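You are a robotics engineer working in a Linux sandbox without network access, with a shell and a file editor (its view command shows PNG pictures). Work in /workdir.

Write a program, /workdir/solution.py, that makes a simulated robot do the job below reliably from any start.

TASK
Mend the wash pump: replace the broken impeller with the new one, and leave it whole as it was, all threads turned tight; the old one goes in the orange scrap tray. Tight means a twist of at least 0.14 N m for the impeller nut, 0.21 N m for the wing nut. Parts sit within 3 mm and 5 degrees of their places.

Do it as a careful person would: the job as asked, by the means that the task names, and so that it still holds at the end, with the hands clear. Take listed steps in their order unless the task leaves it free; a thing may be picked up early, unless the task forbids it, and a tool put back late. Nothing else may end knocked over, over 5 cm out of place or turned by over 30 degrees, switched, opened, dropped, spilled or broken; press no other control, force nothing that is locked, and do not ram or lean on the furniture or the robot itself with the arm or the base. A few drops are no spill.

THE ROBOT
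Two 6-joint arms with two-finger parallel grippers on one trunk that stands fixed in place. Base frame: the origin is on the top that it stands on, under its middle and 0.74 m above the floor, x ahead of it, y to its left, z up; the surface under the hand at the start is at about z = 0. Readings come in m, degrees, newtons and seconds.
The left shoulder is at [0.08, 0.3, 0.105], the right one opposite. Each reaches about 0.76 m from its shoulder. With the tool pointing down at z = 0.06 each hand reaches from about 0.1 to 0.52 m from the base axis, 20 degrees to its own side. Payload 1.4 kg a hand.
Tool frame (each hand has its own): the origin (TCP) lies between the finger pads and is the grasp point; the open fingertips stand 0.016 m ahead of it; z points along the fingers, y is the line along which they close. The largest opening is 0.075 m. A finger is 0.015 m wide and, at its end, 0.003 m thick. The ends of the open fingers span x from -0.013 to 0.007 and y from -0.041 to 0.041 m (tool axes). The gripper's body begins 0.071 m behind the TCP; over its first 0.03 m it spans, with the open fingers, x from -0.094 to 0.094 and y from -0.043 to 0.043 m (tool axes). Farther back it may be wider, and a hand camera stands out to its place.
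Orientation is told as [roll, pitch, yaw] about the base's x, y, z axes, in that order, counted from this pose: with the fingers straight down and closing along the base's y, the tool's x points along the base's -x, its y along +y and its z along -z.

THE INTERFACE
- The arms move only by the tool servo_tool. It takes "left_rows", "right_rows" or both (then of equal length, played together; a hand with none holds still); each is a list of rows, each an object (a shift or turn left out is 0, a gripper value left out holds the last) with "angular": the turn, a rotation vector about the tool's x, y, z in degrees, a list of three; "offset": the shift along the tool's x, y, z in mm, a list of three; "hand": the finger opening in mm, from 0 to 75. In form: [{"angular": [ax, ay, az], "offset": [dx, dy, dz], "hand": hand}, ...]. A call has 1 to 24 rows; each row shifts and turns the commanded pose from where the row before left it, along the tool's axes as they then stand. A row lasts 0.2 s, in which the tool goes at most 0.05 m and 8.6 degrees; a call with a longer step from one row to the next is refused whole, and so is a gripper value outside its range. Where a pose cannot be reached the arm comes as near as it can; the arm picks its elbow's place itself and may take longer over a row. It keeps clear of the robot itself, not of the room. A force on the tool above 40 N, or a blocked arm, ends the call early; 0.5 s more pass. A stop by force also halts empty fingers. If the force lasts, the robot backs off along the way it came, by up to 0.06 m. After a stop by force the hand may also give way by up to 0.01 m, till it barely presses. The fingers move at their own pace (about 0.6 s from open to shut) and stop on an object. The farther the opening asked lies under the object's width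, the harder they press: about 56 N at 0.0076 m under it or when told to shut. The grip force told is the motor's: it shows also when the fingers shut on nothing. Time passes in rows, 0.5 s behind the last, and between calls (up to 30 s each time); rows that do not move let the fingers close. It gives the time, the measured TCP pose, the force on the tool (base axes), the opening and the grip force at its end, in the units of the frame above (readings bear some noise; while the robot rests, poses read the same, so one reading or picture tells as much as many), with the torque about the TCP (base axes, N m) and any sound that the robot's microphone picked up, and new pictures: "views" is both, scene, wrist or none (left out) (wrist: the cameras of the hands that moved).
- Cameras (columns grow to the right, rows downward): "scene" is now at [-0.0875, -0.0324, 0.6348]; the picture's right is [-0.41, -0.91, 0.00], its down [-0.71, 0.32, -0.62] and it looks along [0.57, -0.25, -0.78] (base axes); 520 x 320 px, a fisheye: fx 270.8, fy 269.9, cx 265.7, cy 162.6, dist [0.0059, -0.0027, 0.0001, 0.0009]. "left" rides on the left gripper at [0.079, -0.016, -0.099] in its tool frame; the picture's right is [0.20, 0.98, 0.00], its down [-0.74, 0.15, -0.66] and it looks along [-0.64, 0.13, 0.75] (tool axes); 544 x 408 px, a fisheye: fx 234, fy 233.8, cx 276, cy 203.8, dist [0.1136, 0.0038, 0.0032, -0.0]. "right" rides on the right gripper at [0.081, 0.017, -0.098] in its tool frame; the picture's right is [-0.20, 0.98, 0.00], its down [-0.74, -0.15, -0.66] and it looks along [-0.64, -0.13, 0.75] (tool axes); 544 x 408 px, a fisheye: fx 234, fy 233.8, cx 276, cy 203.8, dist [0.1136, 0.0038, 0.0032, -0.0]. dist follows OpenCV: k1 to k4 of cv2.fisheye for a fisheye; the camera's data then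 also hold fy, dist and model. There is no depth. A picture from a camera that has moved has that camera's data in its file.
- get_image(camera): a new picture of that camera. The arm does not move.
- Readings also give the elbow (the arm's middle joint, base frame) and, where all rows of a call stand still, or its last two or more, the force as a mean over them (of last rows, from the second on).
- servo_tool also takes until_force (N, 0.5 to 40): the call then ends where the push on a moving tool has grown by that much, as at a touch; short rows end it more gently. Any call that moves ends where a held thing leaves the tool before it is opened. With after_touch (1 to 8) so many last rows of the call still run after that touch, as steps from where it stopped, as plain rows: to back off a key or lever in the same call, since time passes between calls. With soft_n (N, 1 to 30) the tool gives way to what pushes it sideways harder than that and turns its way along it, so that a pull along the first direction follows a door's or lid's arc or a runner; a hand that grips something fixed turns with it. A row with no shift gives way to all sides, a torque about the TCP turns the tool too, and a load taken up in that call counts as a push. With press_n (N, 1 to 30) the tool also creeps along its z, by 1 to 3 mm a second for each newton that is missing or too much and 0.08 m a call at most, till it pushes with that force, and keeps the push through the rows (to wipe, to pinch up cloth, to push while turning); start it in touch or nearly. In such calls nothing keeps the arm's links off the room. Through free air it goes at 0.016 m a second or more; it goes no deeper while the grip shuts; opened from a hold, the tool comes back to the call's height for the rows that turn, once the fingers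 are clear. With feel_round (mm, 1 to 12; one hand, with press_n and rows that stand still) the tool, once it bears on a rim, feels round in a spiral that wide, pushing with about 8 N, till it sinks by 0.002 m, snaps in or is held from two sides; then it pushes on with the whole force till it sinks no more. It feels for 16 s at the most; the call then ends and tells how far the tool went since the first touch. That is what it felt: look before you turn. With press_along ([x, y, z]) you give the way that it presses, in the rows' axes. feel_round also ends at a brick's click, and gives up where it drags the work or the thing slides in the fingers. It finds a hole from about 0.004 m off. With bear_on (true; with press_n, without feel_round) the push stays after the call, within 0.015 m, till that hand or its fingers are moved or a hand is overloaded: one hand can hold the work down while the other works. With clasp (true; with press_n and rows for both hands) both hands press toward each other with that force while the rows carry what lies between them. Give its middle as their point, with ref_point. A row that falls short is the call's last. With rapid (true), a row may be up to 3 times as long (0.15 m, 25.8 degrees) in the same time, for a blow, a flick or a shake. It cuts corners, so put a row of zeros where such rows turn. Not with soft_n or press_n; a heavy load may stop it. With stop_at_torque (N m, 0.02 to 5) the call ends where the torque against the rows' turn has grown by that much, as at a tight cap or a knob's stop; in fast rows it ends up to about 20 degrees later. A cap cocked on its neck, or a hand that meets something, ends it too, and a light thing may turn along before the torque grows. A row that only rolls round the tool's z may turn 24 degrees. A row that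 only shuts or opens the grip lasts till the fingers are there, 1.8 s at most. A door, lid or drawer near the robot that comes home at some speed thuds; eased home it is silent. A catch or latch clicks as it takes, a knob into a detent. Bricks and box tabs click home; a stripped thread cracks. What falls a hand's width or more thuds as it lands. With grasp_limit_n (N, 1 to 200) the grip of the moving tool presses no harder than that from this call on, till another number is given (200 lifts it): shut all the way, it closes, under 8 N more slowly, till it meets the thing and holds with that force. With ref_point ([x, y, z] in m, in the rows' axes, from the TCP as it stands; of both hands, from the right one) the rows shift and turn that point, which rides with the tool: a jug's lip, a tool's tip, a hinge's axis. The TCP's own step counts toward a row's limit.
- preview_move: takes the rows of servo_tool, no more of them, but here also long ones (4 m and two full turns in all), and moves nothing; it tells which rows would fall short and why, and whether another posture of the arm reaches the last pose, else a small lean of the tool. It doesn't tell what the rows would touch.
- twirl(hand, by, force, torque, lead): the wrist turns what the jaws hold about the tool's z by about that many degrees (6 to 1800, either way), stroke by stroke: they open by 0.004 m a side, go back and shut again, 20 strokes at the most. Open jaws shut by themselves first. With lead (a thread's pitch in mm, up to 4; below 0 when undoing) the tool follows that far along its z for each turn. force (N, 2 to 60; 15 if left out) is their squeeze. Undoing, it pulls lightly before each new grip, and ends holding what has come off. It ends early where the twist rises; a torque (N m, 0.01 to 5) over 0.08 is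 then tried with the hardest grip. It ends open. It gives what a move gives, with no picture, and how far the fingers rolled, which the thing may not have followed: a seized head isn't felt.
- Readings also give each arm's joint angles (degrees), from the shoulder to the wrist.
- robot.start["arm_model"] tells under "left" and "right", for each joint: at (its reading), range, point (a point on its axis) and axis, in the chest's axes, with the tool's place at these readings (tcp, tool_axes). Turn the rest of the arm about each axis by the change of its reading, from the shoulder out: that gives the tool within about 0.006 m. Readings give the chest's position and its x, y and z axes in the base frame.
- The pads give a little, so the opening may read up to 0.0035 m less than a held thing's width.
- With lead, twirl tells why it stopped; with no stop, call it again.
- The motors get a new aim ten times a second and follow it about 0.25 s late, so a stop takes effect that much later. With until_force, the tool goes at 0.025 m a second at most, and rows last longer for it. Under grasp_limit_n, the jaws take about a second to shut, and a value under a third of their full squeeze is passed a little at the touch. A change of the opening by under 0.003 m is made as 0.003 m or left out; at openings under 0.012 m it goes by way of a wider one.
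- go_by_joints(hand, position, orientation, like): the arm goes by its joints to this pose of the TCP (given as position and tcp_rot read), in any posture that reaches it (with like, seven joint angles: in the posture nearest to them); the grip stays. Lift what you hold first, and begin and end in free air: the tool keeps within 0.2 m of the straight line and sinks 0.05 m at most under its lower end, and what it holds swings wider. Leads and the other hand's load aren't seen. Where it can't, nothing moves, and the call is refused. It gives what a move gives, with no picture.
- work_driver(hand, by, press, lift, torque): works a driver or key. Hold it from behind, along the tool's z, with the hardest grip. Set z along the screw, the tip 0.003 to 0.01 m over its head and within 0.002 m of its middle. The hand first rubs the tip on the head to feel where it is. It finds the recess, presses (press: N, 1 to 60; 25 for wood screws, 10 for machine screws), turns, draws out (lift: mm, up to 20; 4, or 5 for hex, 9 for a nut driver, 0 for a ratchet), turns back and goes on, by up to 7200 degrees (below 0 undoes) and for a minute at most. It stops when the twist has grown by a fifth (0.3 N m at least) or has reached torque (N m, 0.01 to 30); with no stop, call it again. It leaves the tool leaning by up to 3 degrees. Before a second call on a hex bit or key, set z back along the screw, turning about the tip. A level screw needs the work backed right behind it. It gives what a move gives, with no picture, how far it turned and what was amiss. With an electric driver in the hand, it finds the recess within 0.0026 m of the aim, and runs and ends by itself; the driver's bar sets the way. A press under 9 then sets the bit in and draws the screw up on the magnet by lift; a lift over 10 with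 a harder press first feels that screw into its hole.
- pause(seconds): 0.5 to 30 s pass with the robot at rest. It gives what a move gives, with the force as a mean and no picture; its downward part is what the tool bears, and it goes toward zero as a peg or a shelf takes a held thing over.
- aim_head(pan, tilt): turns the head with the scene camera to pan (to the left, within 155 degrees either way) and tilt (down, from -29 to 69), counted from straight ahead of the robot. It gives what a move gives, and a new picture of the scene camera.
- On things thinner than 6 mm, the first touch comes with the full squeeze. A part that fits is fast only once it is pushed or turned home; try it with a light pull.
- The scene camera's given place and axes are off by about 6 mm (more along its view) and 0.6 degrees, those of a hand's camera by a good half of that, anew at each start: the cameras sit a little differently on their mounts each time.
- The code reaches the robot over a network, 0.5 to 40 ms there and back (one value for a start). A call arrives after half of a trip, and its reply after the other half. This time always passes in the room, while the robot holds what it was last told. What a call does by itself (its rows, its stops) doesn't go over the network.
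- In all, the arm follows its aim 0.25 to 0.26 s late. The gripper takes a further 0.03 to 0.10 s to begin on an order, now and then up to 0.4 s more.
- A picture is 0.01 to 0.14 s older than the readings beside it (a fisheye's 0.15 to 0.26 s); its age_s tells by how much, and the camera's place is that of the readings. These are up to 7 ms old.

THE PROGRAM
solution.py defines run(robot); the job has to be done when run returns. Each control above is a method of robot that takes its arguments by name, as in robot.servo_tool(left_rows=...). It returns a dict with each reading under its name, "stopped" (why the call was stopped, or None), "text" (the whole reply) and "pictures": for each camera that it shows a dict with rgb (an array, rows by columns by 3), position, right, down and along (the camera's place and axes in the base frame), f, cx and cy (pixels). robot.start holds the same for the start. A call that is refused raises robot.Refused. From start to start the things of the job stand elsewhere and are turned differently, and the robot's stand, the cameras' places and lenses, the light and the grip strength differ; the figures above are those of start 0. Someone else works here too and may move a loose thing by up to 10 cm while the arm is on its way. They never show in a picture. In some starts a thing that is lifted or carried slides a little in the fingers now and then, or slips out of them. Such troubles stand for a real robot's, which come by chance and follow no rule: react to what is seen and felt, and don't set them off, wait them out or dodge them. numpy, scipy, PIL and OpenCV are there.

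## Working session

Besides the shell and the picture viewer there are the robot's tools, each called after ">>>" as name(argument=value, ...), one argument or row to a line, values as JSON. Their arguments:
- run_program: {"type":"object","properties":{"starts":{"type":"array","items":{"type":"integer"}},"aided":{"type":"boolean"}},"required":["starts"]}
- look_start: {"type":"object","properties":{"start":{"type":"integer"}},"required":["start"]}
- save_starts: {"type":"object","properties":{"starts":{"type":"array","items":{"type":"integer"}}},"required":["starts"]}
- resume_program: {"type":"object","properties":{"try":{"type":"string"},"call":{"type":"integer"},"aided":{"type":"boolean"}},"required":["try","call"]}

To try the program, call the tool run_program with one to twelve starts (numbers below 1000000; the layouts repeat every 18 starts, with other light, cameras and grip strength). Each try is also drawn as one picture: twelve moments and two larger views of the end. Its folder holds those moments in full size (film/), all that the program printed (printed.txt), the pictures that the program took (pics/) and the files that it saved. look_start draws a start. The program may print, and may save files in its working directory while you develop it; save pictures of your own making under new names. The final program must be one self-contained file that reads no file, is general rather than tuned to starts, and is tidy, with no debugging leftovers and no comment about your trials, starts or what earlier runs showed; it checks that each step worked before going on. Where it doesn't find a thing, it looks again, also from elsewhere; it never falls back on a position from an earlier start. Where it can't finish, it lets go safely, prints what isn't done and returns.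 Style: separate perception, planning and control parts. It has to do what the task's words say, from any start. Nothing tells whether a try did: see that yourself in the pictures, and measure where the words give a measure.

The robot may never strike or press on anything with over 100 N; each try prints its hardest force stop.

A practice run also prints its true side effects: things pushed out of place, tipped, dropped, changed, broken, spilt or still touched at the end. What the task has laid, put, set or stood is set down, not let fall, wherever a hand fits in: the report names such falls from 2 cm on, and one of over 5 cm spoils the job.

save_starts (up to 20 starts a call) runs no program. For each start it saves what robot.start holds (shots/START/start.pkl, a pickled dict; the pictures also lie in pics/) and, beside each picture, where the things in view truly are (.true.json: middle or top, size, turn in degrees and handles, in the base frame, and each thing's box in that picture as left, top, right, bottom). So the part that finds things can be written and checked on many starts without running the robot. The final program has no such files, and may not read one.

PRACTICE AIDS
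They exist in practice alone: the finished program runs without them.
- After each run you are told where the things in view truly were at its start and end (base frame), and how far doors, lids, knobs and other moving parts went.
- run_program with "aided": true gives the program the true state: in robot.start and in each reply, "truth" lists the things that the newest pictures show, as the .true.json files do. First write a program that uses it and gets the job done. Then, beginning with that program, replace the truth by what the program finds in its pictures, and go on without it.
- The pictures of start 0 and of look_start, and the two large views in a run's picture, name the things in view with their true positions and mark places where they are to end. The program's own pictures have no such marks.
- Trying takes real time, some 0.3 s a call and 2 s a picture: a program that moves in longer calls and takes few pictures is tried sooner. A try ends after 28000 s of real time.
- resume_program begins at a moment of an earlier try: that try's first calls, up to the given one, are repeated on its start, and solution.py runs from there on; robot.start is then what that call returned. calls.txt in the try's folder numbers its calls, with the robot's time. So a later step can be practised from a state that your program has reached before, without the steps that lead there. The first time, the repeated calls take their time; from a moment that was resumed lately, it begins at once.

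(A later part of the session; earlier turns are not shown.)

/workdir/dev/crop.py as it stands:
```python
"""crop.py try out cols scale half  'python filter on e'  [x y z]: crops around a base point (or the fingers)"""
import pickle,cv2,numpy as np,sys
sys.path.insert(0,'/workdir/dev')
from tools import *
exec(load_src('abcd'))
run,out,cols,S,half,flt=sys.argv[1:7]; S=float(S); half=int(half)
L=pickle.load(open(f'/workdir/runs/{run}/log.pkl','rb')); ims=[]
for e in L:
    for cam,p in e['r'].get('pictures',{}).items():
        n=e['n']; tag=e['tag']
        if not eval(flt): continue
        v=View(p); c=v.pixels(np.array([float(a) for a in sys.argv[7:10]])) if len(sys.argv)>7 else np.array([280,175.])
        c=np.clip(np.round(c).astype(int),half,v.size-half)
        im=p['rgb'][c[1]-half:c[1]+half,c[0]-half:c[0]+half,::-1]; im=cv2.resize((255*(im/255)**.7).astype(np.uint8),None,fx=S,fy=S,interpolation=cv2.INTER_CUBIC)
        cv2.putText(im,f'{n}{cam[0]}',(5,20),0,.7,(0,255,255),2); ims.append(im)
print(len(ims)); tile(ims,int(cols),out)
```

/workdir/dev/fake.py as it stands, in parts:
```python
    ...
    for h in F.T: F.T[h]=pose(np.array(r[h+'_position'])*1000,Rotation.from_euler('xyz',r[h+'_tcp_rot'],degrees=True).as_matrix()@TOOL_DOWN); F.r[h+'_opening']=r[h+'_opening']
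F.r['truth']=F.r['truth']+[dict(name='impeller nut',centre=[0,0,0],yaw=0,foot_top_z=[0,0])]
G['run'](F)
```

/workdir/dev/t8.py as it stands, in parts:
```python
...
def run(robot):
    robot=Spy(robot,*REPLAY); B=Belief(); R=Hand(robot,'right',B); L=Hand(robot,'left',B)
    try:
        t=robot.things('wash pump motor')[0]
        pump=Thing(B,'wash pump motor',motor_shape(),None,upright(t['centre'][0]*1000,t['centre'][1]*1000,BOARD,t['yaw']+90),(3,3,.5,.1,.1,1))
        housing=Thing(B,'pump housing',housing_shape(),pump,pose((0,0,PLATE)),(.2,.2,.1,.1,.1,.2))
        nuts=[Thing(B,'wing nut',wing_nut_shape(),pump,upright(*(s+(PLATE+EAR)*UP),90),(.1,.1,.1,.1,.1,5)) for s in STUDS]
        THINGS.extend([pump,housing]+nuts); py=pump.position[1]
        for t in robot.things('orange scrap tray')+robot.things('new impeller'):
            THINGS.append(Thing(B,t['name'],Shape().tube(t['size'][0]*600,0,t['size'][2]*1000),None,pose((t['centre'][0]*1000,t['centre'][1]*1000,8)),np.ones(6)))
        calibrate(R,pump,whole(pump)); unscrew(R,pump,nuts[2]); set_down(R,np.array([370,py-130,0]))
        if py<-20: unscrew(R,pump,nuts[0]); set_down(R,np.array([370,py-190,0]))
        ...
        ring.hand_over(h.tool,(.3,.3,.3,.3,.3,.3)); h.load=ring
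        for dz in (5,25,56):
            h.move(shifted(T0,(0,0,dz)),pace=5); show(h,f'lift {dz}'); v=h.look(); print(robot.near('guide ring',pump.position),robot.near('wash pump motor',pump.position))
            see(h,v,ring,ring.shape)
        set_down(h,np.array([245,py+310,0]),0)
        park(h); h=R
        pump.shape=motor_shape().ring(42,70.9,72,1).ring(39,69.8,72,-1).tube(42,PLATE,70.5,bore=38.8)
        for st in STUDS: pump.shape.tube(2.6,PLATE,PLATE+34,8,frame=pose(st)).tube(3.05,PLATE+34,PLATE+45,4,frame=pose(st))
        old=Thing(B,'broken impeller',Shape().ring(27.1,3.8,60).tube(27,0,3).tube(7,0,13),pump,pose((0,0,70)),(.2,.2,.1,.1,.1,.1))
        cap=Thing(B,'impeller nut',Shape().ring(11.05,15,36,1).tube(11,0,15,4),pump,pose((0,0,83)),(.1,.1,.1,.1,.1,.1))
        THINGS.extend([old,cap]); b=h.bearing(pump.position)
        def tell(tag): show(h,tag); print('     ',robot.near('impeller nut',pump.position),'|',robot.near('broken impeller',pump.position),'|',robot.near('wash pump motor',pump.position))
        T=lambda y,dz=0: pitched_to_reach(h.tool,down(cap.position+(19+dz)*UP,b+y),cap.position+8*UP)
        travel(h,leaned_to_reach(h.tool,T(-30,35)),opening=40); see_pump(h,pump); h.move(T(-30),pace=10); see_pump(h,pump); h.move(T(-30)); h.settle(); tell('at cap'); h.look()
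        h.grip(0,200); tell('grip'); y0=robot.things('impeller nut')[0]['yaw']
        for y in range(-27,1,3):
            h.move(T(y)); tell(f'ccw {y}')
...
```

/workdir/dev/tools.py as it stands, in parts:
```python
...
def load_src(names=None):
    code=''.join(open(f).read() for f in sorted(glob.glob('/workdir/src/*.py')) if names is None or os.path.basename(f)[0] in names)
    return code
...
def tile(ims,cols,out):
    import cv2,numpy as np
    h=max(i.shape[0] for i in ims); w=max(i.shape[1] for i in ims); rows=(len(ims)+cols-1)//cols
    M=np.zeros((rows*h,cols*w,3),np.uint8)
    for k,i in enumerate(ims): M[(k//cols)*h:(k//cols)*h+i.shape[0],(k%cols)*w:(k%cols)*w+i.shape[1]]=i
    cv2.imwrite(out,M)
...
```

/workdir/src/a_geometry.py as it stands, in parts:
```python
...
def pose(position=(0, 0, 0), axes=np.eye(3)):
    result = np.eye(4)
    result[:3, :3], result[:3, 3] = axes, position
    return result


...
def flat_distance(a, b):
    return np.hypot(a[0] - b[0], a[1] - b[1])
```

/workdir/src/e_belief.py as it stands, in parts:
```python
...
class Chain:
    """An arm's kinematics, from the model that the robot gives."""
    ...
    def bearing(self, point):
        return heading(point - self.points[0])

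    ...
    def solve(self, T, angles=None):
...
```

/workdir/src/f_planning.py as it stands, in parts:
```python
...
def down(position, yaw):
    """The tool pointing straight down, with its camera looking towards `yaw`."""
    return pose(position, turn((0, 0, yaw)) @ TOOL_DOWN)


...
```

```bash
cd /workdir && sed -n '/at cap/,/hover/p' runs/009_start5/printed.txt | cut -c1-330 | sed 's/ lag\[/ l[/; s/wash pump motor/M/; s/broken impeller/B/; s/impeller nut/N/'| head -70
```

```text
#270 [499.8 w85] at cap r p[261.45  45.02 110.07] yaw 29.7 l[0.34 0.19 0.26][ 0.24 -0.05 -0.05] F[ 0.17  0.27 -1.04] T[-0.05 -0.01 -0.02] open 40.0 gf 0.1 q[57. 40. 53. 86. 89. 27.]
      N c[260.  50.  99.] yaw -90.0 tilt 0 z[ 91. 106.] | B c[260.  50.  85.] yaw -90.0 tilt 0 z[78. 91.] | M c[260.  50.  65.] yaw -90.0 tilt 0 z[  8. 121.]
#272 [501.1 w90] grip r p[262.    45.43 110.48] yaw 29.6 l[-0.26 -0.21 -0.24][-0.34 -0.03  0.04] F[1.17 2.68 0.59] T[-0.26 -0.18  0.  ] open 20.5 gf 52.8 q[57. 40. 53. 85. 88. 27.]
      N c[260.  50.  99.] yaw -90.0 tilt 0 z[ 91. 106.] | B c[260.  50.  85.] yaw -90.0 tilt 0 z[78. 91.] | M c[260.  50.  65.] yaw -90.0 tilt 0 z[  8. 121.]
#273 [502.2 w93] ccw -27 r p[261.23  46.06 110.42] yaw 31.3 l[ 0.54 -0.86 -0.21][-0.33 -0.17  1.34] F[1.15 4.01 1.58] T[-0.3  -0.13 -0.14] open 20.5 gf 53.0 q[57. 40. 53. 85. 88. 26.]
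      N c[260.  50.  99.] yaw -88.0 tilt 0 z[ 91. 106.] | B c[260.  50.  85.] yaw -90.0 tilt 0 z[78. 91.] | M c[260.  50.  65.] yaw -90.0 tilt 0 z[  8. 121.]
#274 [503.4 w97] ccw -24 r p[261.63  45.82 110.7 ] yaw 34.6 l[ 0.11 -0.59 -0.48][-0.36 -0.21  1.05] F[0.14 2.58 0.14] T[-0.28 -0.12 -0.12] open 20.5 gf 52.9 q[58. 41. 52. 86. 88. 23.]
      N c[260.  50.  99.] yaw -85.0 tilt 0 z[ 91. 106.] | B c[260.  50.  85.] yaw -90.0 tilt 0 z[78. 91.] | M c[260.  50.  65.] yaw -90.0 tilt 0 z[  8. 121.]
#275 [504.5 w100] ccw -21 r p[261.36  46.08 110.81] yaw 38.1 l[ 0.41 -0.84 -0.56][-0.25 -0.28  0.56] F[-0.78  0.04  0.45] T[-0.26  0.02 -0.09] open 20.5 gf 52.9 q[58. 41. 51. 86. 88. 20.]
      N c[260.  50.  99.] yaw -82.0 tilt 0 z[ 91. 106.] | B c[260.  50.  85.] yaw -90.0 tilt 0 z[78. 91.] | M c[260.  50.  65.] yaw -90.0 tilt 0 z[  8. 121.]
#276 [505.6 w102] ccw -18 r p[261.28  45.91 110.58] yaw 41.1 l[ 0.5  -0.69 -0.33][-0.22 -0.27  0.57] F[-1.91 -1.23  0.24] T[ 0.02  0.04 -0.1 ] open 20.5 gf 52.9 q[58. 41. 51. 86. 88. 17.]
      N c[260.  50.  99.] yaw -79.0 tilt 0 z[ 91. 106.] | B c[260.  50.  85.] yaw -90.0 tilt 0 z[78. 91.] | M c[260.  50.  65.] yaw -90.0 tilt 0 z[  8. 121.]
#277 [506.7 w105] ccw -15 r p[260.91  46.14 110.64] yaw 44.2 l[ 0.88 -0.93 -0.39][-0.26 -0.17  0.47] F[-0.94 -0.48  0.48] T[ 0.05 -0.13 -0.07] open 20.5 gf 52.5 q[59. 41. 51. 86. 88. 14.]
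      N c[260.  50.  99.] yaw -76.0 tilt 0 z[ 91. 106.] | B c[260.  50.  85.] yaw -90.0 tilt 0 z[78. 91.] | M c[260.  50.  65.] yaw -90.0 tilt 0 z[  8. 121.]
#278 [507.8 w109] ccw -12 r p[261.31  45.97 110.8 ] yaw 47.1 l[ 0.46 -0.76 -0.56][-0.3  -0.23  0.58] F[-0.56  1.38  0.66] T[ 0.01 -0.02 -0.06] open 20.5 gf 53.2 q[59. 42. 50. 86. 88. 11.]
      N c[260.  50.  99.] yaw -73.0 tilt 0 z[ 91. 106.] | B c[260.  50.  85.] yaw -90.0 tilt 0 z[78. 91.] | M c[260.  50.  65.] yaw -90.0 tilt 0 z[  8. 121.]
#279 [509.0 w112] ccw -9 r p[261.13  45.99 110.73] yaw 50.2 l[ 0.65 -0.79 -0.52][-0.51 -0.16  0.48] F[0.14 1.68 0.29] T[-0.16 -0.16 -0.03] open 20.5 gf 53.5 q[59. 41. 50. 86. 88.  9.]
      N c[260.  50.  99.] yaw -70.0 tilt 0 z[ 91. 106.] | B c[260.  50.  85.] yaw -90.0 tilt 0 z[78. 91.] | M c[260.  50.  65.] yaw -90.0 tilt 0 z[  8. 121.]
#280 [510.1 w116] ccw -6 r p[260.86  46.12 110.89] yaw 53.3 l[ 0.93 -0.92 -0.68][-0.5  -0.16  0.38] F[-0.4   0.92  1.42] T[-0.21 -0.15 -0.03] open 20.5 gf 52.5 q[59. 42. 50. 86. 88.  6.]
      N c[260.  50.  99.] yaw -67.0 tilt 0 z[ 91. 106.] | B c[260.  50.  85.] yaw -90.0 tilt 0 z[78. 91.] | M c[260.  50.  65.] yaw -90.0 tilt 0 z[  8. 121.]
#281 [511.2 w119] ccw -3 r p[260.38  46.33 110.73] yaw 56.2 l[ 1.41 -1.14 -0.53][-0.59 -0.09  0.48] F[-0.05  1.19  1.46] T[-0.21 -0.04 -0.04] open 20.5 gf 52.5 q[60. 41. 50. 86. 88.  3.]
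      N c[260.  50.  99.] yaw -64.0 tilt 0 z[ 91. 106.] | B c[260.  50.  85.] yaw -90.0 tilt 0 z[78. 91.] | M c[260.  50.  65.] yaw -90.0 tilt 0 z[  8. 121.]
#282 [512.3 w122] ccw 0 r p[260.51  46.16 110.61] yaw 59.4 l[ 1.29 -0.96 -0.38][-0.43 -0.19  0.28] F[-1.58 -2.86  0.12] T[ 0.12 -0.08 -0.02] open 20.5 gf 52.8 q[60. 42. 50. 86. 88.  0.]
      N c[260.  50.  99.] yaw -61.0 tilt 0 z[ 91. 106.] | B c[260.  50.  85.] yaw -90.0 tilt 0 z[78. 91.] | M c[260.  50.  65.] yaw -90.0 tilt 0 z[  8. 121.]
   see sup 0.81 n 231 d[-0.66  0.37  0.54  0.09  0.11  0.12] sd[1.14 1.24 0.79 0.25 0.22 0.27]
   ! 290 fingers rolled: -460.0
   ! 290 strokes: 7
#290 [581.8 w272] twirl r p[261.57  43.76 112.58] yaw 157.4 l[0. 0. 0.][0. 0. 0.] F[0.15 0.09 0.1 ] T[ 0.01  0.01 -0.02] open 33.1 gf 0.1 q[ 66.  28.  72.  79.  88. -92.]
      N c[260.  50. 100.] yaw 35.0 tilt 0 z[ 93. 108.] | B c[260.  50.  85.] yaw -92.0 tilt 0 z[78. 91.] | M c[260.  50.  65.] yaw -90.0 tilt 0 z[  8. 121.]
   ! 292 fingers rolled: -420.0
   ! 292 strokes: 7
#292 [653.7 w440] twirl r p[261.28  44.1  114.69] yaw 155.1 l[0. 0. 0.][0. 0. 0.] F[ 0.05 -0.03  0.04] T[-0.03  0.02  0.02] open 33.8 gf 0.0 q[ 66.  28.  71.  79.  87. -89.]
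      N c[260.  50. 101.] yaw 89.0 tilt 0 z[ 94. 109.] | B c[260.  50.  85.] yaw -92.0 tilt 0 z[78. 91.] | M c[260.  50.  65.] yaw -90.0 tilt 0 z[  8. 121.]
   ! 294 fingers rolled: -360.0
   ! 294 strokes: 6
#294 [717.5 w598] twirl r p[261.48  43.82 116.71] yaw 153.0 l[0. 0. 0.][0. 0. 0.] F[-0.07 -0.02 -0.05] T[-0.01  0.02 -0.04] open 33.8 gf 0.0 q[ 66.  28.  70.  80.  87. -87.]
      N c[260.  50. 102.] yaw 86.0 tilt 0 z[ 95. 110.] | B c[260.  50.  85.] yaw -92.0 tilt 0 z[78. 91.] | M c[260.  50.  65.] yaw -90.0 tilt 0 z[  8. 121.]
#296 [718.8 w603] pull r p[262.9   44.49 122.39] yaw 152.9 l[-0.33 -0.13  0.06][-0.21  0.05  0.13] F[-0.51 -0.21  0.21] T[ 0.   -0.02 -0.03] open 33.8 gf 0.0 q[ 66.  29.  68.  81.  87. -88.]
      N c[260.  50. 102.] yaw 86.0 tilt 0 z[ 95. 110.] | B c[260.  50.  85.] yaw -92.0 tilt 0 z[78. 91.] | M c[260.  50.  65.] yaw -90.0 tilt 0 z[  8. 121.]
   see sup 0.14 n 44 d[-0.12  0.07  0.6  -0.73 -0.9  -0.01] sd[0.54 0.35 1.04 2.   2.   0.2 ]
#298 [719.9 w607] off r p[263.25  45.07 146.18] yaw 153.1 l[-0.35 -0.58  1.24][ 0.27 -0.13 -0.17] F[1.   2.01 0.38] T[ 0.01  0.02 -0.02] open 33.8 gf 0.1 q[ 66.  27.  66.  83.  88. -88.]
      N c[260.  50. 102.] yaw 86.0 tilt 0 z[ 95. 110.] | B c[260.  50.  85.] yaw -92.0 tilt 0 z[78. 91.] | M c[260.  50.  65.] yaw -90.0 tilt 0 z[  8. 121.]
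   route 1 0.14
#300 [724.7 w615] hover r p[ 368.1  -149.14   51.53] yaw 26.2 l[ 0.72 -0.8   0.52][ 0.09 -0.28 -0.35] F[1.59 0.54 0.21] T[0.03 0.03 0.01] open 33.8 gf 0.1 q[27. 26. 88. 63. 89.  0.]
```

```bash
cd /workdir && python3 - <<'E'
import pickle,cv2,numpy as np,sys
sys.path.insert(0,'dev')
from tools import *
L=pickle.load(open('runs/009_start5/log.pkl','rb')); ims=[]
for e in L:
    if e['tag']=='leaflet':
        for c,p in e['r'].get('pictures',{}).items():
            ims.append(cv2.resize(p['rgb'][::-1,::-1,::-1],None,fx=1.8,fy=1.8,interpolation=cv2.INTER_CUBIC))
tile(ims,2,'v/a.png')
E
python3 dev/crop.py 009_start5 v/b.png 3 3 80 "tag=='new'" 254 -142 15;  sed -n '/at old/,/hover/p' runs/009_start5/printed.txt | cut -c1-230 | sed 's/ lag\[/ l[/; s/wash pump motor/M/; s/broken impeller/B/; s/impeller nut/N/'| head -24
```

```text
6
#330 [775.2 w713] at old r p[261.26  43.78  94.92] yaw 59.8 l[ 0.29  0.25 -0.09][ 0.15  0.05 -0.04] F[ 0.11 -0.04 -0.7 ] T[0.   0.01 0.01] open 65.9 gf 0.0 q[60. 36. 63. 76. 89.  0.]
      N c[260.  50. 103.] yaw -175.0 tilt 0 z[ 95. 110.] | B c[260.  50.  85.] yaw -92.0 tilt 0 z[78. 91.] | M c[260.  50.  65.] yaw -90.0 tilt 0 z[  8. 121.]
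#332 [777.8 w721] grip r p[260.97  44.6   96.16] yaw 59.6 l[ 0.59 -0.55 -1.39][-0.35 -0.23  0.1 ] F[0.52 0.93 0.07] T[ 0.01 -0.02 -0.04] open 52.9 gf 15.9 q[60. 36. 63. 76. 88.  0.]
      N c[260.  50. 103.] yaw -175.0 tilt 0 z[ 95. 110.] | B c[260.  50.  86.] yaw -93.0 tilt 0 z[79. 93.] | M c[260.  50.  65.] yaw -90.0 tilt 0 z[  8. 121.]
#334 [779.2 w727] lift 4 r p[260.32  45.05  99.25] yaw 59.7 l[ 1.11 -0.13  0.67][-0.17  0.03 -0.05] F[ 1.32  1.82 -2.07] T[-0.03 -0.01  0.01] open 52.9 gf 15.7 q[60. 35. 62. 76. 88.  0.]
      N c[260.  50. 103.] yaw -175.0 tilt 0 z[ 95. 110.] | B c[260.  50.  88.] yaw -93.0 tilt 0 z[81. 95.] | M c[260.  50.  65.] yaw -90.0 tilt 0 z[  8. 121.]
   see sup 0.57 n 46 d[-0.39  0.3  -0.14  0.04 -0.05  0.01] sd[0.58 0.62 0.55 0.35 0.35 0.37]
   ! 336 stopped in row 4 (right hand): the force on the tool changed by as much as was asked; the commanded pose now lies on the row's line, as far along as the tool got
   ! stopped 336 stopped in row 4 (right hand): the force on the tool changed by as much as was asked; the commanded pose now lies on the row's line, as far along as the tool got
#336 [780.6 w733] lift 12 r p[260.35  45.36  99.45] yaw 59.8 l[0. 0. 0.][0. 0. 0.] F[ -4.77  -6.53 -18.83] T[-0.01 -0.06 -0.02] open 52.9 gf 15.9 q[60. 36. 61. 77. 88.  0.]
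      N c[260.  50. 103.] yaw -175.0 tilt 0 z[ 95. 110.] | B c[260.  51.  88.] yaw -93.0 tilt 0 z[82. 95.] | M c[260.  50.  65.] yaw -90.0 tilt 0 z[  8. 121.]
   see sup 0.45 n 46 d[-0.04  0.03 -0.06  0.05 -0.02  0.  ] sd[0.28 0.3  0.43 0.33 0.33 0.37]
   ! 339 stopped in row 4 (right hand): the force on the tool changed by as much as was asked; the commanded pose now lies on the row's line, as far along as the tool got
   ! stopped 339 stopped in row 4 (right hand): the force on the tool changed by as much as was asked; the commanded pose now lies on the row's line, as far along as the tool got
#339 [783.0 w742] lift 24 r p[260.89  46.19  99.69] yaw 59.8 l[0. 0. 0.][0. 0. 0.] F[1.8 3.4 0.4] T[0.02 0.01 0.  ] open 52.9 gf 15.0 q[60. 37. 60. 78. 88.  0.]
      N c[261.  52. 103.] yaw -175.0 tilt 0 z[ 95. 110.] | B c[261.  51.  88.] yaw -93.0 tilt 0 z[81. 95.] | M c[261.  52.  65.] yaw -91.0 tilt 0 z[  8. 121.]
   see sup 0.44 n 46 d[-0.04  0.06  0.04  0.01 -0.01  0.  ] sd[0.28 0.3  0.43 0.33 0.33 0.37]
   ! 342 stopped in row 4 (right hand): the force on the tool changed by as much as was asked; the commanded pose now lies on the row's line, as far along as the tool got
   ! stopped 342 stopped in row 4 (right hand): the force on the tool changed by as much as was asked; the commanded pose now lies on the row's line, as far along as the tool got
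#342 [785.4 w752] lift 40 r p[261.58  45.89  99.85] yaw 59.7 l[0. 0. 0.][0. 0. 0.] F[2.5 3.5 0.8] T[-0.02 -0.02  0.  ] open 52.9 gf 16.0 q[60. 36. 61. 77. 88.  0.]
      N c[261.  52. 103.] yaw -176.0 tilt 0 z[ 95. 110.] | B c[261.  52.  88.] yaw -93.0 tilt 1 z[81. 95.] | M c[261.  52.  65.] yaw -91.0 tilt 0 z[  8. 121.]
   see sup 0.46 n 46 d[-0.09  0.01  0.05  0.02 -0.05  0.  ] sd[0.28 0.3  0.43 0.33 0.33 0.37]
   ! 345 stopped in row 4 (right hand): the force on the tool changed by as much as was asked; the commanded pose now lies on the row's line, as far along as the tool got
   ! stopped 345 stopped in row 4 (right hand): the force on the tool changed by as much as was asked; the commanded pose now lies on the row's line, as far along as the tool got
```

View /workdir/v/a.png

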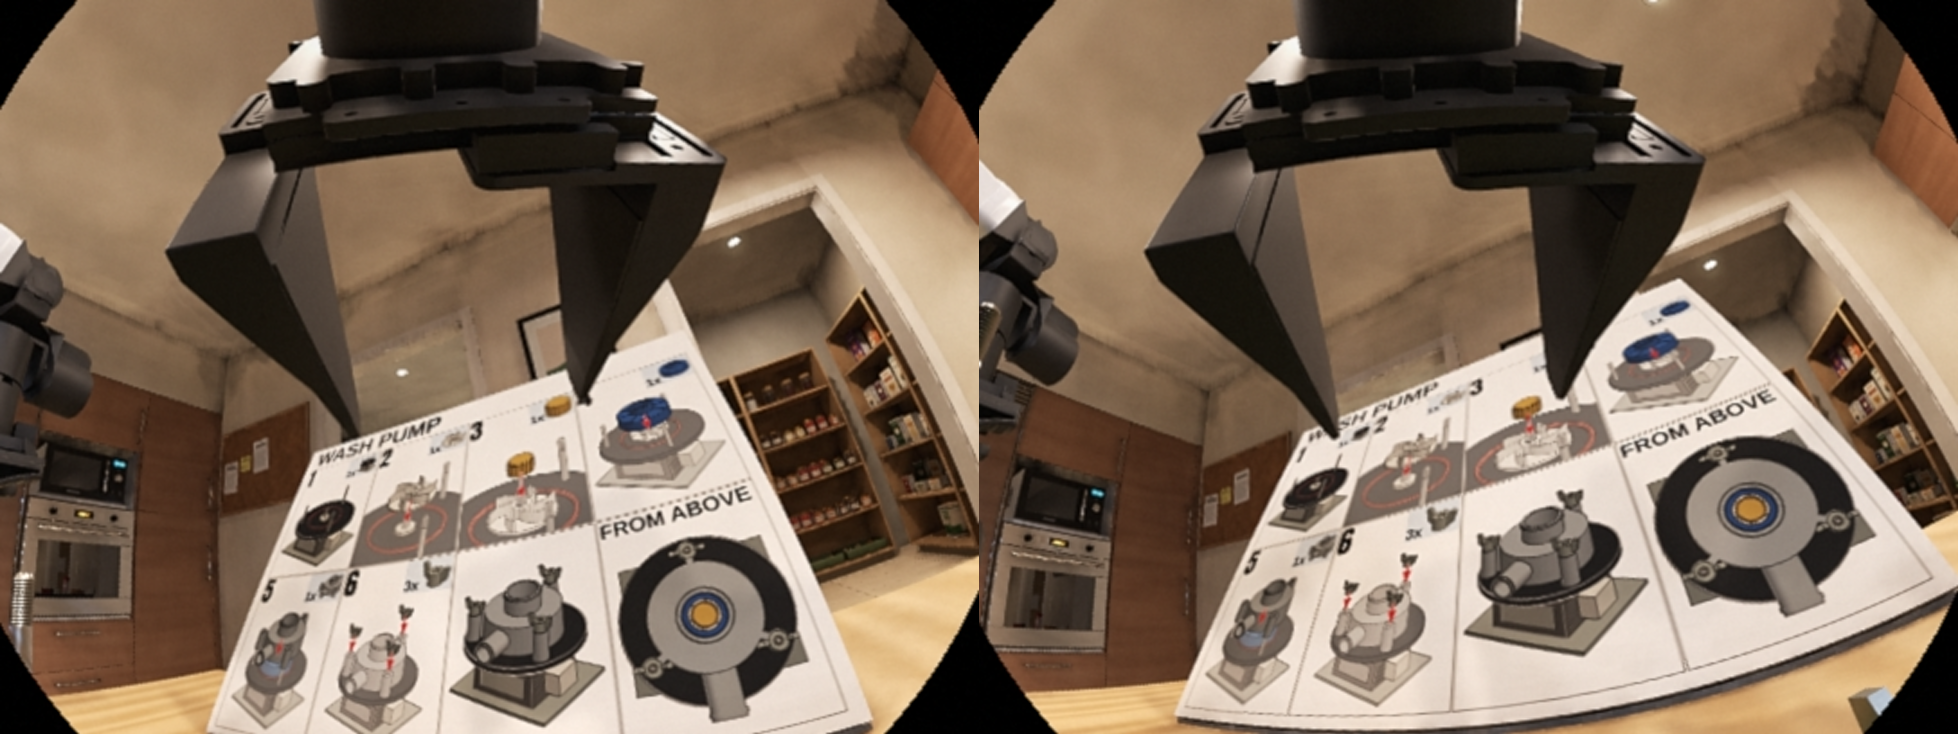

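View /workdir/v/b.png

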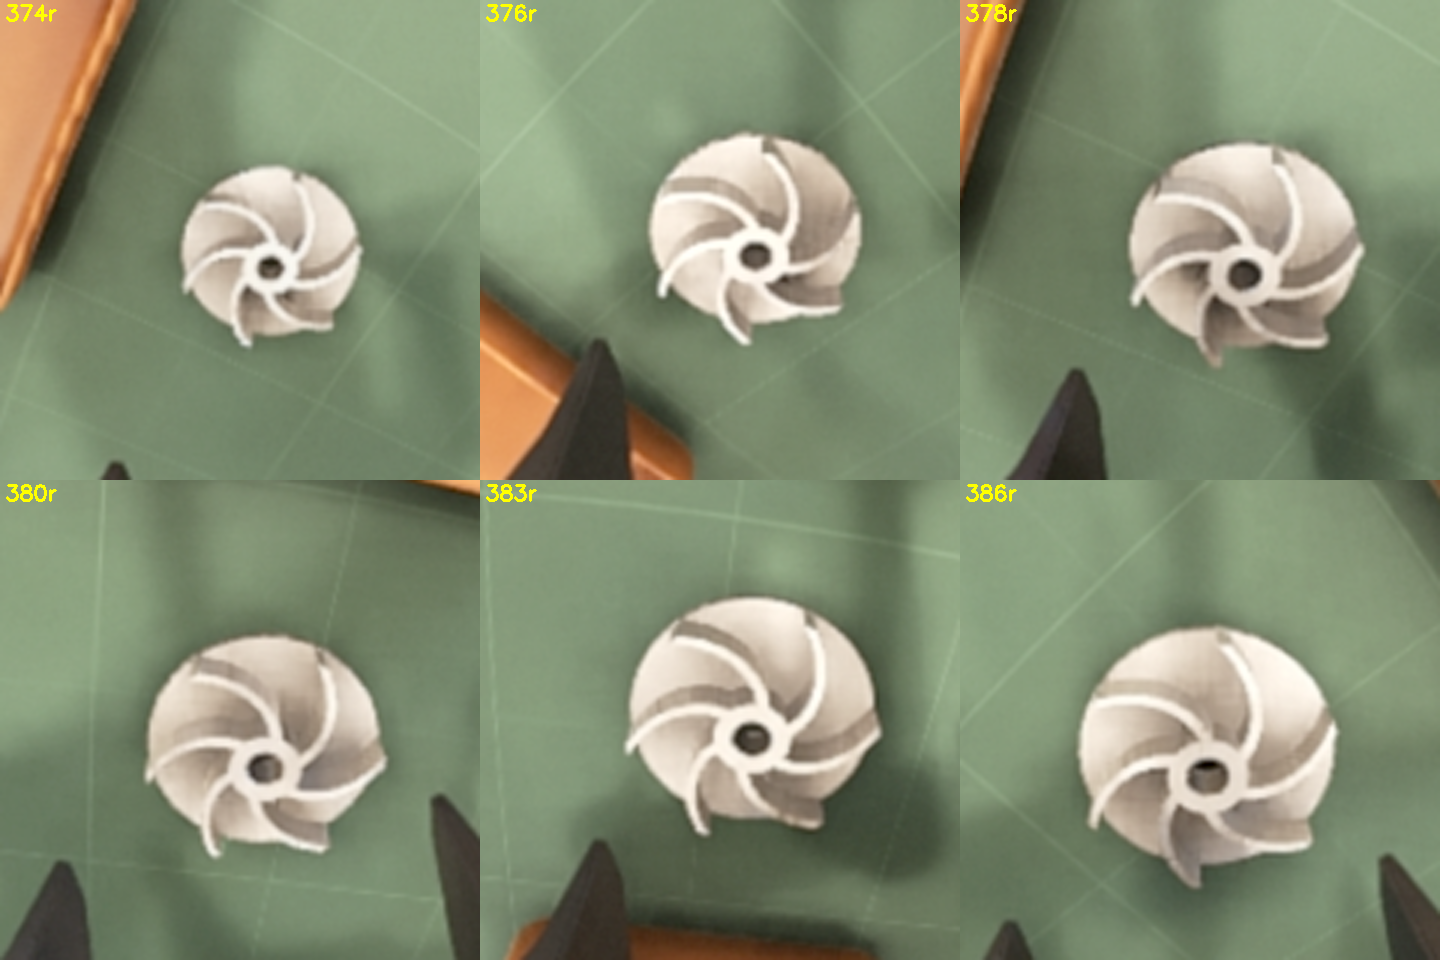

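```bash
cd /workdir && python3 - <<'E'
import pickle,cv2,numpy as np,sys
sys.path.insert(0,'dev')
from tools import *
L=pickle.load(open('runs/008_start5/log.pkl','rb')); ims=[]
P=[p for e in L if e['tag']=='label' for p in e['r'].get('pictures',{}).values()]
for p,(x,y) in zip(P,[(450,240),(295,250),(310,250)]):
    ims.append(cv2.resize((255*(p['rgb'][::-1,::-1,::-1][408-y-55:408-y+55,544-x-80:544-x+80]/255)**.55).astype(np.uint8),None,fx=6,fy=6,interpolation=cv2.INTER_CUBIC))
L=pickle.load(open('runs/009_start5/log.pkl','rb'))
p=[p for e in L if e['tag']=='leaflet' for p in e['r'].get('pictures',{}).values()][0]
ims.append(cv2.resize(p['rgb'][::-1,::-1,::-1][220:330,150:310],None,fx=6,fy=6,interpolation=cv2.INTER_CUBIC))
tile(ims,2,'v/a.png')
E
```

```text
(no output)
```

View /workdir/v/a.png

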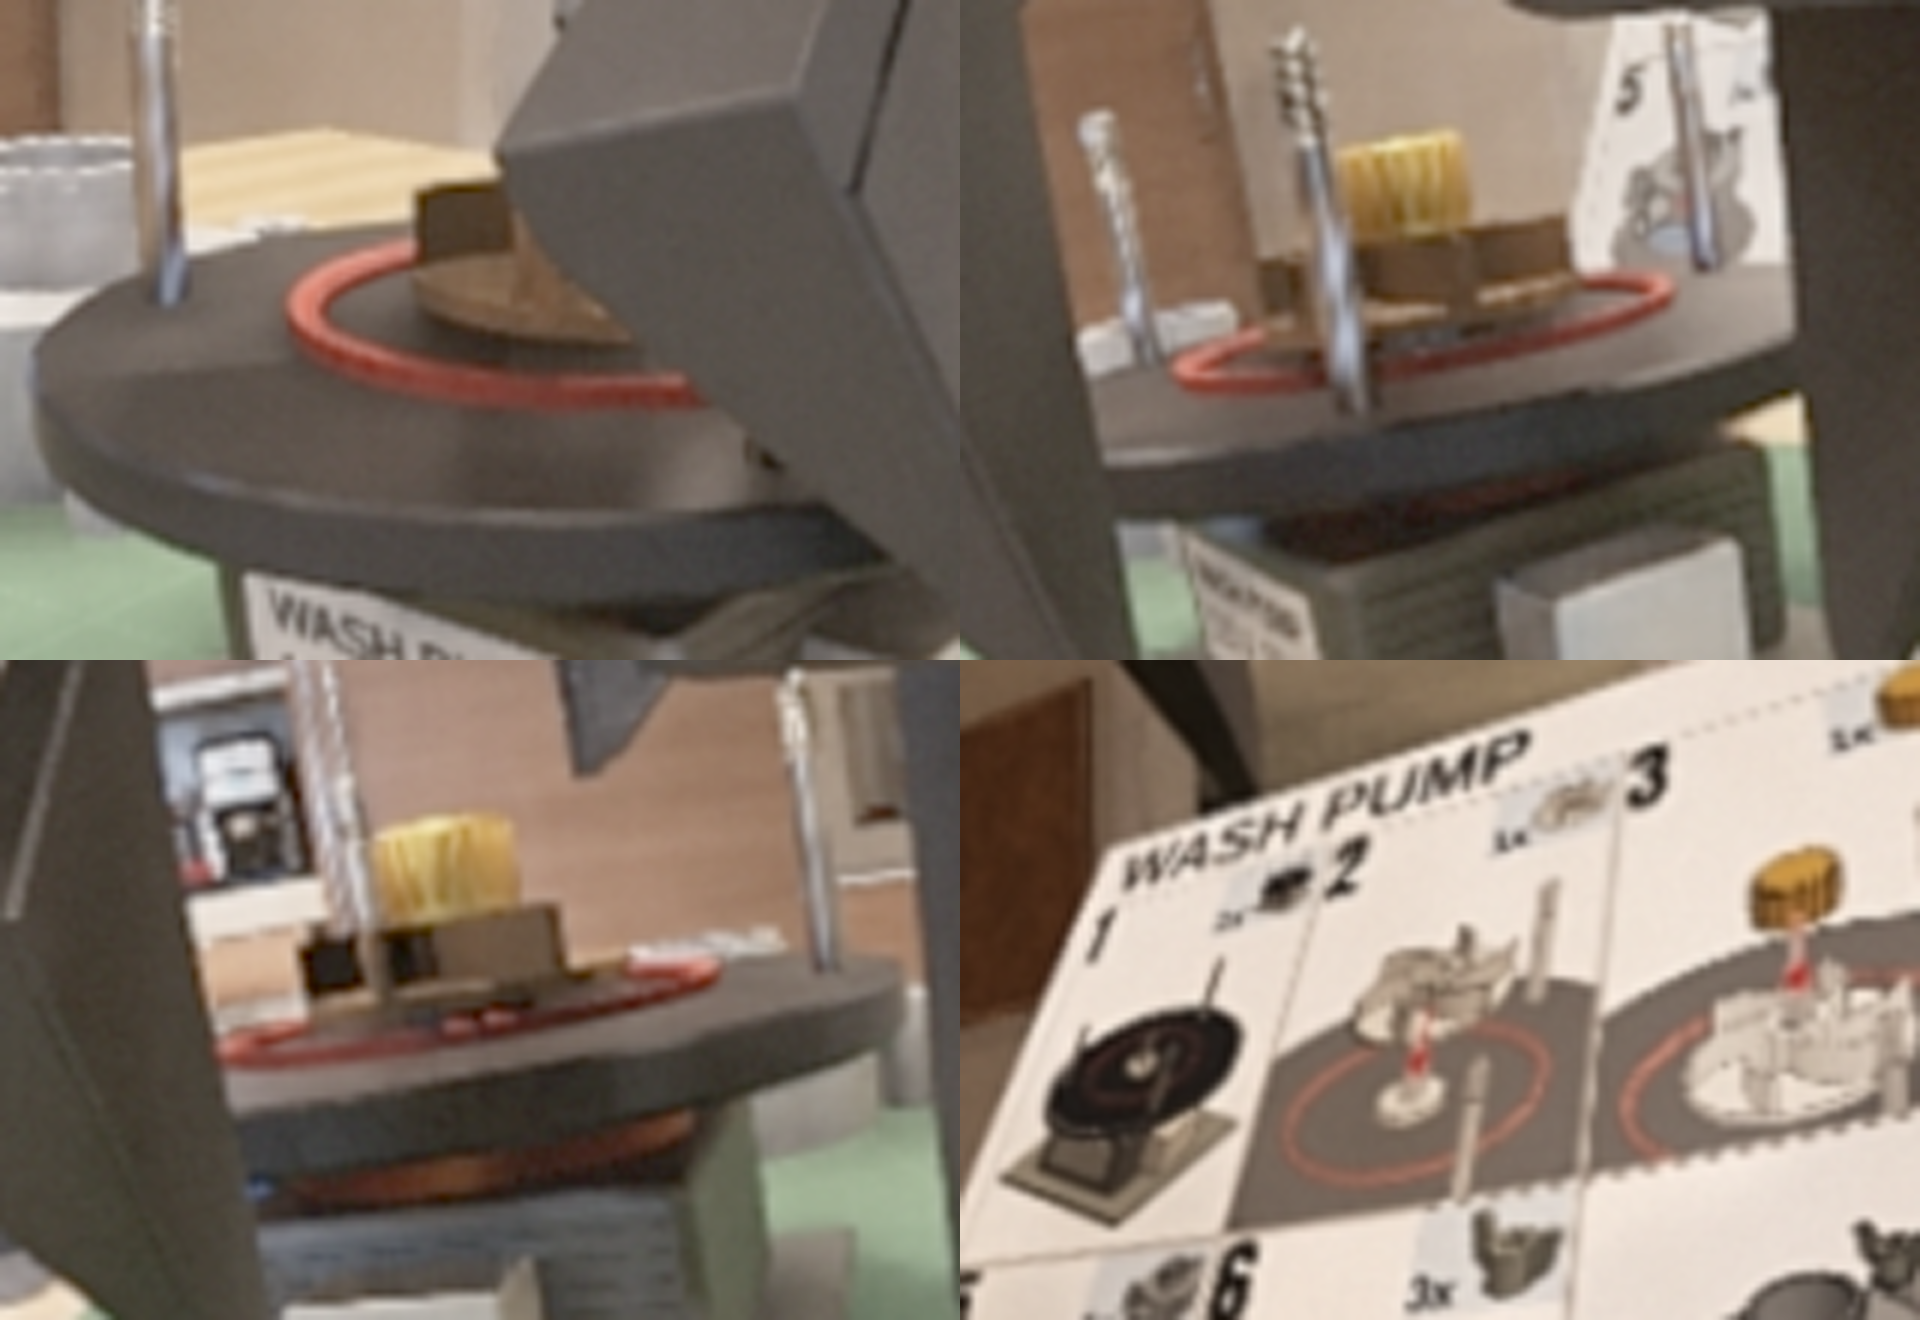

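```bash
cd /workdir && grep -h "dq" runs/007_start*/printed.txt | awk 'NR%5==0' | cut -c1-100; cat > /tmp/k.py <<'E'
import sys; sys.path.insert(0,'/workdir/dev')
from tools import *
exec(load_src()); np.set_printoptions(precision=2,suppress=True,linewidth=200)
st=pickle.load(open('/workdir/shots/0/start.pkl','rb'))
ch=Chain(st['arm_model']['right'],pose((0,0,105)))
print(ch.limits.T, ch.points, ch.axes, ch.rest,ch.tool)
for p in [(320,0),(260,0),(260,50),(320,50)]:
  b=ch.bearing(np.array([*p,0.])); print(p,'radius',flat_distance(p,ch.points[0]))
  for z in (110,128,135,143):
    print(z,np.array([(lambda q:np.nan if q is None else q[3])(ch.solve(down((*p,z),b+y))) for y in range(-120,121,20)]).round(0))
for run in ['007_start0','007_start1','007_start5']:
    L=pickle.load(open(f'/workdir/runs/{run}/log.pkl','rb'))
    for s in ('left','right'):
        T=np.array([np.r_[e['r'][s+'_wrist_torque'],e['r'][s+'_wrist_force']] for e in L if e['name']=='servo_tool' and s+'_rows' in e['kw'] and e['r'][s+'_grasp_force']<1])
        if len(T): print(run,s,len(T),T.mean(0),T.std(0),np.abs(T).max(0))
E
python3 /tmp/k.py; python3 - <<'E'
import pickle
L=pickle.load(open('/workdir/runs/009_start5/log.pkl','rb'))
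print(L[273]['r']['text']); print(L[290]['r']['text'])
E
```

```text
   dq [ 0.54 -0.08  0.86  1.12  2.25 -1.64] pump [ 255.2  -104.47    8.04] -0.5606367135384722
   dq [ 2.21  0.06  0.34 -1.97  0.37  1.24] pump [ 255.47 -105.76    8.29] -0.7970093276216285
   dq [ 1.13 -1.01  1.51 -2.25  0.09  1.63] pump [262.87   1.13   8.13] 0.13174249875204236
   dq [ 1.61 -1.8   2.11 -3.97 -0.52 -0.63] pump [265.85  -0.45   8.45] -0.3745277894639489
   dq [0.43 0.4  0.5  0.65 1.55 0.01] pump [259.09  49.57   8.05] -0.7931237892331493
   dq [ 0.9  -1.57  1.68 -1.9  -0.79  4.45] pump [259.74  48.46   8.29] -1.2720992472366495
[[-148.  -88.    2.  -88.    2. -118.]
 [ 173.  118.  175.   88.  178.  118.]] [[  60.  -300.    64.1]
 [  80.  -299.9  105. ]
 [ 190.8 -299.6  344.7]
 [ 441.6 -298.8  371.5]
 [ 481.6 -298.7  297.8]
 [ 442.3 -298.7  262.3]] [[ 0.    0.    1.  ]
 [-0.    1.    0.  ]
 [-0.    1.    0.  ]
 [-0.    1.    0.  ]
 [-1.   -0.   -0.01]
 [ 0.01  0.   -1.  ]] [ 0.18 24.82 72.82 81.98 89.87  0.54] [[  -1.      0.01    0.01  399.2 ]
 [   0.01    1.      0.   -298.2 ]
 [  -0.01    0.     -1.    131.  ]
 [   0.      0.      0.      1.  ]]
(320, 0) radius 396.9886648255842
110 [77. 79. 80. 83. 85. 86. 87. 86. 85. 83. 80. 78. 77.]
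128 [81. 83. 85. 87. 90. 91. 92. 91. 90. 87. 85. 83. 81.]
135 [83. 84. 87. 89. 92. 94. 94. 94. 92. 89. 87. 84. 83.]
143 [85. 87. 89. 91. 94. 96. 97. 96. 94. 91. 89. 86. 85.]
(260, 0) radius 360.5551275463989
110 [74. 75. 76. 78. 79. 80. 80. 80. 79. 78. 76. 75. 74.]
128 [78. 79. 80. 82. 83. 84. 85. 84. 83. 82. 80. 79. 78.]
135 [80. 81. 82. 84. 85. 86. 86. 86. 85. 84. 82. 81. 80.]
143 [82. 83. 84. 86. 87. 88. 88. 88. 87. 86. 84. 83. 82.]
(260, 50) radius 403.11288741492746
110 [78. 79. 81. 84. 86. 88. 88. 88. 86. 84. 81. 79. 78.]
128 [82. 84. 86. 88. 91. 93. 94. 93. 91. 88. 86. 84. 82.]
135 [83. 85. 88. 90. 93. 96. 97. 96. 93. 90. 88. 85. 83.]
143 [ 85.  87.  90.  93.  96.  99. 100.  99.  96.  93.  90.  87.  85.]
(320, 50) radius 436.0045871318328
110 [82. 84. 88. 92. 98. nan nan nan 98. 92. 88. 84. 82.]
128 [ 86.  89.  93. 100.  nan  nan  nan  nan  nan 100.  93.  89.  86.]
135 [ 88.  91.  96. 106.  nan  nan  nan  nan  nan 106.  96.  91.  88.]
143 [90. 94. 99. nan nan nan nan nan nan nan 99. 94. 90.]
007_start0 left 33 [-0.   -0.    0.    0.26 -0.72  0.25] [0.03 0.02 0.03 0.9  1.72 1.04] [0.06 0.06 0.07 2.4  4.1  2.2 ]
007_start0 right 64 [-0.01  0.    0.01  0.78  0.36  0.34] [0.02 0.03 0.02 1.24 0.86 0.9 ] [0.05 0.06 0.06 3.5  1.9  1.9 ]
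007_start1 left 38 [ 0.01  0.    0.    0.19 -0.27  0.02] [0.02 0.02 0.02 1.28 1.53 0.95] [0.06 0.06 0.05 3.   3.2  2.  ]
007_start1 right 34 [-0.01 -0.    0.01  0.64  0.75  0.26] [0.02 0.02 0.02 1.08 1.31 0.97] [0.06 0.05 0.04 3.3  2.6  2.2 ]
007_start5 left 79 [ 0.    0.    0.01  0.18 -0.33  0.18] [0.02 0.02 0.02 1.3  1.44 1.05] [0.08 0.07 0.05 3.3  3.3  3.9 ]
007_start5 right 44 [-0.    0.    0.    0.56  0.62  0.25] [0.02 0.02 0.03 1.12 1.56 1.09] [0.05 0.04 0.05 2.6  3.1  2.1 ]
t: 502.2
left_position: [0.2947, 0.3792, 0.1519]
left_tcp_rot: [-0.4, 1.7, -4.1]
left_wrist_force: [0.1, 0.1, -0.8]
left_mean force: [-0.24, -0.25, -0.16]
left_wrist_torque: [-0.03, -0.04, 0.0]
left_opening: 0.0572
left_grasp_force: 0.0
left_joint angles: [-15.2, 5.4, 0.0, 93.2, 83.2, 90.2, -19.3]
left_elbow: [0.1031, 0.312, 0.3678]
right_position: [0.2587, 0.055, 0.1137]
right_tcp_rot: [2.4, -0.9, 31.5]
right_wrist_force: [1.7, 4.6, 1.6]
right_mean force: [1.15, 4.01, 1.58]
right_wrist_torque: [-0.3, -0.13, -0.14]
right_opening: 0.0205
right_grasp_force: 53.0
right_joint angles: [57.3, 40.1, 0.0, 52.7, 85.3, 88.2, 25.8]
right_elbow: [0.1631, -0.1399, 0.3071]
right joints allow a turn about the tool's z of: [90.0, -150.0]
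chest position: [-0.0001, -0.0001, 0.1051]
chest axes: [[1.0, 0.0, 0.0], [0.0, 1.0, 0.0], [0.0, 0.0, 1.0]]
head pan, tilt: [-23.1, 68.8]
t: 581.8
left_position: [0.2947, 0.3792, 0.1517]
left_tcp_rot: [-0.4, 1.7, -4.0]
left_wrist_force: [0.0, -0.8, 0.4]
left_mean force: [0.18, 0.38, -0.07]
left_wrist_torque: [0.0, 0.01, 0.02]
left_opening: 0.0572
left_grasp_force: 0.1
left_joint angles: [-15.2, 5.4, 0.0, 93.2, 83.2, 90.2, -19.2]
left_elbow: [0.1031, 0.312, 0.3678]
right_position: [0.2585, 0.0524, 0.1157]
right_tcp_rot: [-1.8, -2.1, 157.7]
right_wrist_force: [-0.5, -0.3, 0.6]
right_mean force: [0.15, 0.09, 0.1]
right_wrist_torque: [0.01, 0.01, -0.02]
right_opening: 0.0331
right_grasp_force: 0.1
right_joint angles: [66.0, 27.7, 0.0, 71.8, 78.8, 87.9, -91.7]
right_elbow: [0.118, -0.1699, 0.339]
chest position: [-0.0001, -0.0001, 0.1051]
chest axes: [[1.0, 0.0, 0.0], [0.0, 1.0, 0.0], [0.0, 0.0, 1.0]]
head pan, tilt: [-23.1, 68.8]
fingers rolled: -460.0
strokes: 7
```

```bash
cd /workdir && for s in 0 1 5; do grep -E "^#.*(off|hover|released) " runs/007_start$s/printed.txt | cut -c1-75; done; python3 - <<'E'
import pickle
for s in (0,1,5):
    L=pickle.load(open(f'/workdir/runs/007_start{s}/log.pkl','rb'))
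    print(s,[(e['n'],c[0],round(e['r'].get(c+'_opening',-1)*1000)) for e in L for c in e['r'].get('pictures',{})][:12])
    print(L[3]['r'].keys())
E
```

```text
#52 [108.0 w235] off r p[ 219.56 -153.8   149.63] yaw 114.0 lag[0.29 0.36 1
#57 [113.6 w249] hover r p[ 368.91 -231.67   53.4 ] yaw 12.9 lag[ 1.12  1.6
#63 [120.0 w261] released r p[ 369.72 -230.89   23.74] yaw 12.4 lag[0.27 0.
#103 [214.0 w441] off r p[ 314.63 -102.93  153.01] yaw 113.9 lag[-0.48 -1.1
#108 [219.5 w456] hover r p[ 369.96 -290.99   54.39] yaw 1.7 lag[ 0.08  1.0
#114 [225.9 w472] released r p[ 370.56 -289.07   24.97] yaw 1.8 lag[-0.5  -
#47 [99.5 w217] off r p[228.97 -47.04 150.81] yaw 150.6 lag[-0.23 -0.69  0.
#52 [105.5 w235] hover r p[ 370.66 -131.14   54.64] yaw 28.5 lag[-0.61  1.1
#57 [111.1 w246] released r p[ 369.84 -129.81   27.8 ] yaw 28.6 lag[ 0.17 -
#107 [217.4 w448] off l p[234.17  49.51 151.3 ] yaw 39.1 lag[-0.97  0.08  0
#112 [222.2 w463] hover l p[381.97 328.34  54.13] yaw 5.5 lag[-2.03  1.59 -
#117 [227.2 w475] released l p[378.99 329.57  25.01] yaw 5.1 lag[0.94 0.46 
#47 [102.1 w229] off r p[223.24   0.19 151.09] yaw 155.9 lag[-0.22 -0.01  1
#52 [108.2 w244] hover r p[370.94 -81.67  54.49] yaw 35.4 lag[-0.92  1.7  -
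#59 [115.9 w260] released r p[370.49 -79.95  25.18] yaw 35.1 lag[-0.45  0.0
#113 [229.2 w476] off l p[227.11  98.67 152.97] yaw 44.4 lag[-0.52 -0.15 -0
#118 [234.0 w487] hover l p[379.77 379.21  52.86] yaw 14.3 lag[ 0.18  0.81 
#123 [239.0 w499] released l p[379.73 380.08  25.7 ] yaw 14.1 lag[ 0.25 -0.
#158 [329.0 w690] off l p[326.59  44.2  153.25] yaw 50.6 lag[-2.19  1.51 -0
#163 [334.1 w704] hover l p[383.48 318.54  54.03] yaw 3.7 lag[-3.51  1.42 -
#168 [339.2 w714] released l p[378.25 320.37  25.69] yaw 3.5 lag[ 1.71 -0.3
#192 [363.0 w764] hover l p[309.77 225.37  87.71] yaw -49.9 lag[ 0.86 -0.78
#199 [370.4 w779] released l p[311.54 224.39  61.55] yaw -49.7 lag[-1.06  0
0 [(0, 's', -1000), (0, 'r', 75), (0, 'l', 75), (3, 'r', -1000), (5, 'r', -1000), (7, 'r', -1000), (9, 'r', -1000), (11, 'r', -1000), (13, 'r', -1000), (15, 'r', -1000), (17, 'r', -1000), (19, 'r', -1000)]
dict_keys(['stopped', 'text', 'taken', 'truth', 'pictures'])
1 [(0, 's', -1000), (0, 'r', 75), (0, 'l', 75), (3, 'r', -1000), (5, 'r', -1000), (7, 'r', -1000), (9, 'r', -1000), (11, 'r', -1000), (13, 'r', -1000), (15, 'r', -1000), (17, 'r', -1000), (19, 'r', -1000)]
dict_keys(['stopped', 'text', 'taken', 'truth', 'pictures'])
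5 [(0, 's', -1000), (0, 'r', 75), (0, 'l', 75), (3, 'r', -1000), (5, 'r', -1000), (7, 'r', -1000), (9, 'r', -1000), (11, 'r', -1000), (13, 'r', -1000), (15, 'r', -1000), (17, 'r', -1000), (19, 'r', -1000)]
dict_keys(['stopped', 'text', 'taken', 'truth', 'pictures'])
```

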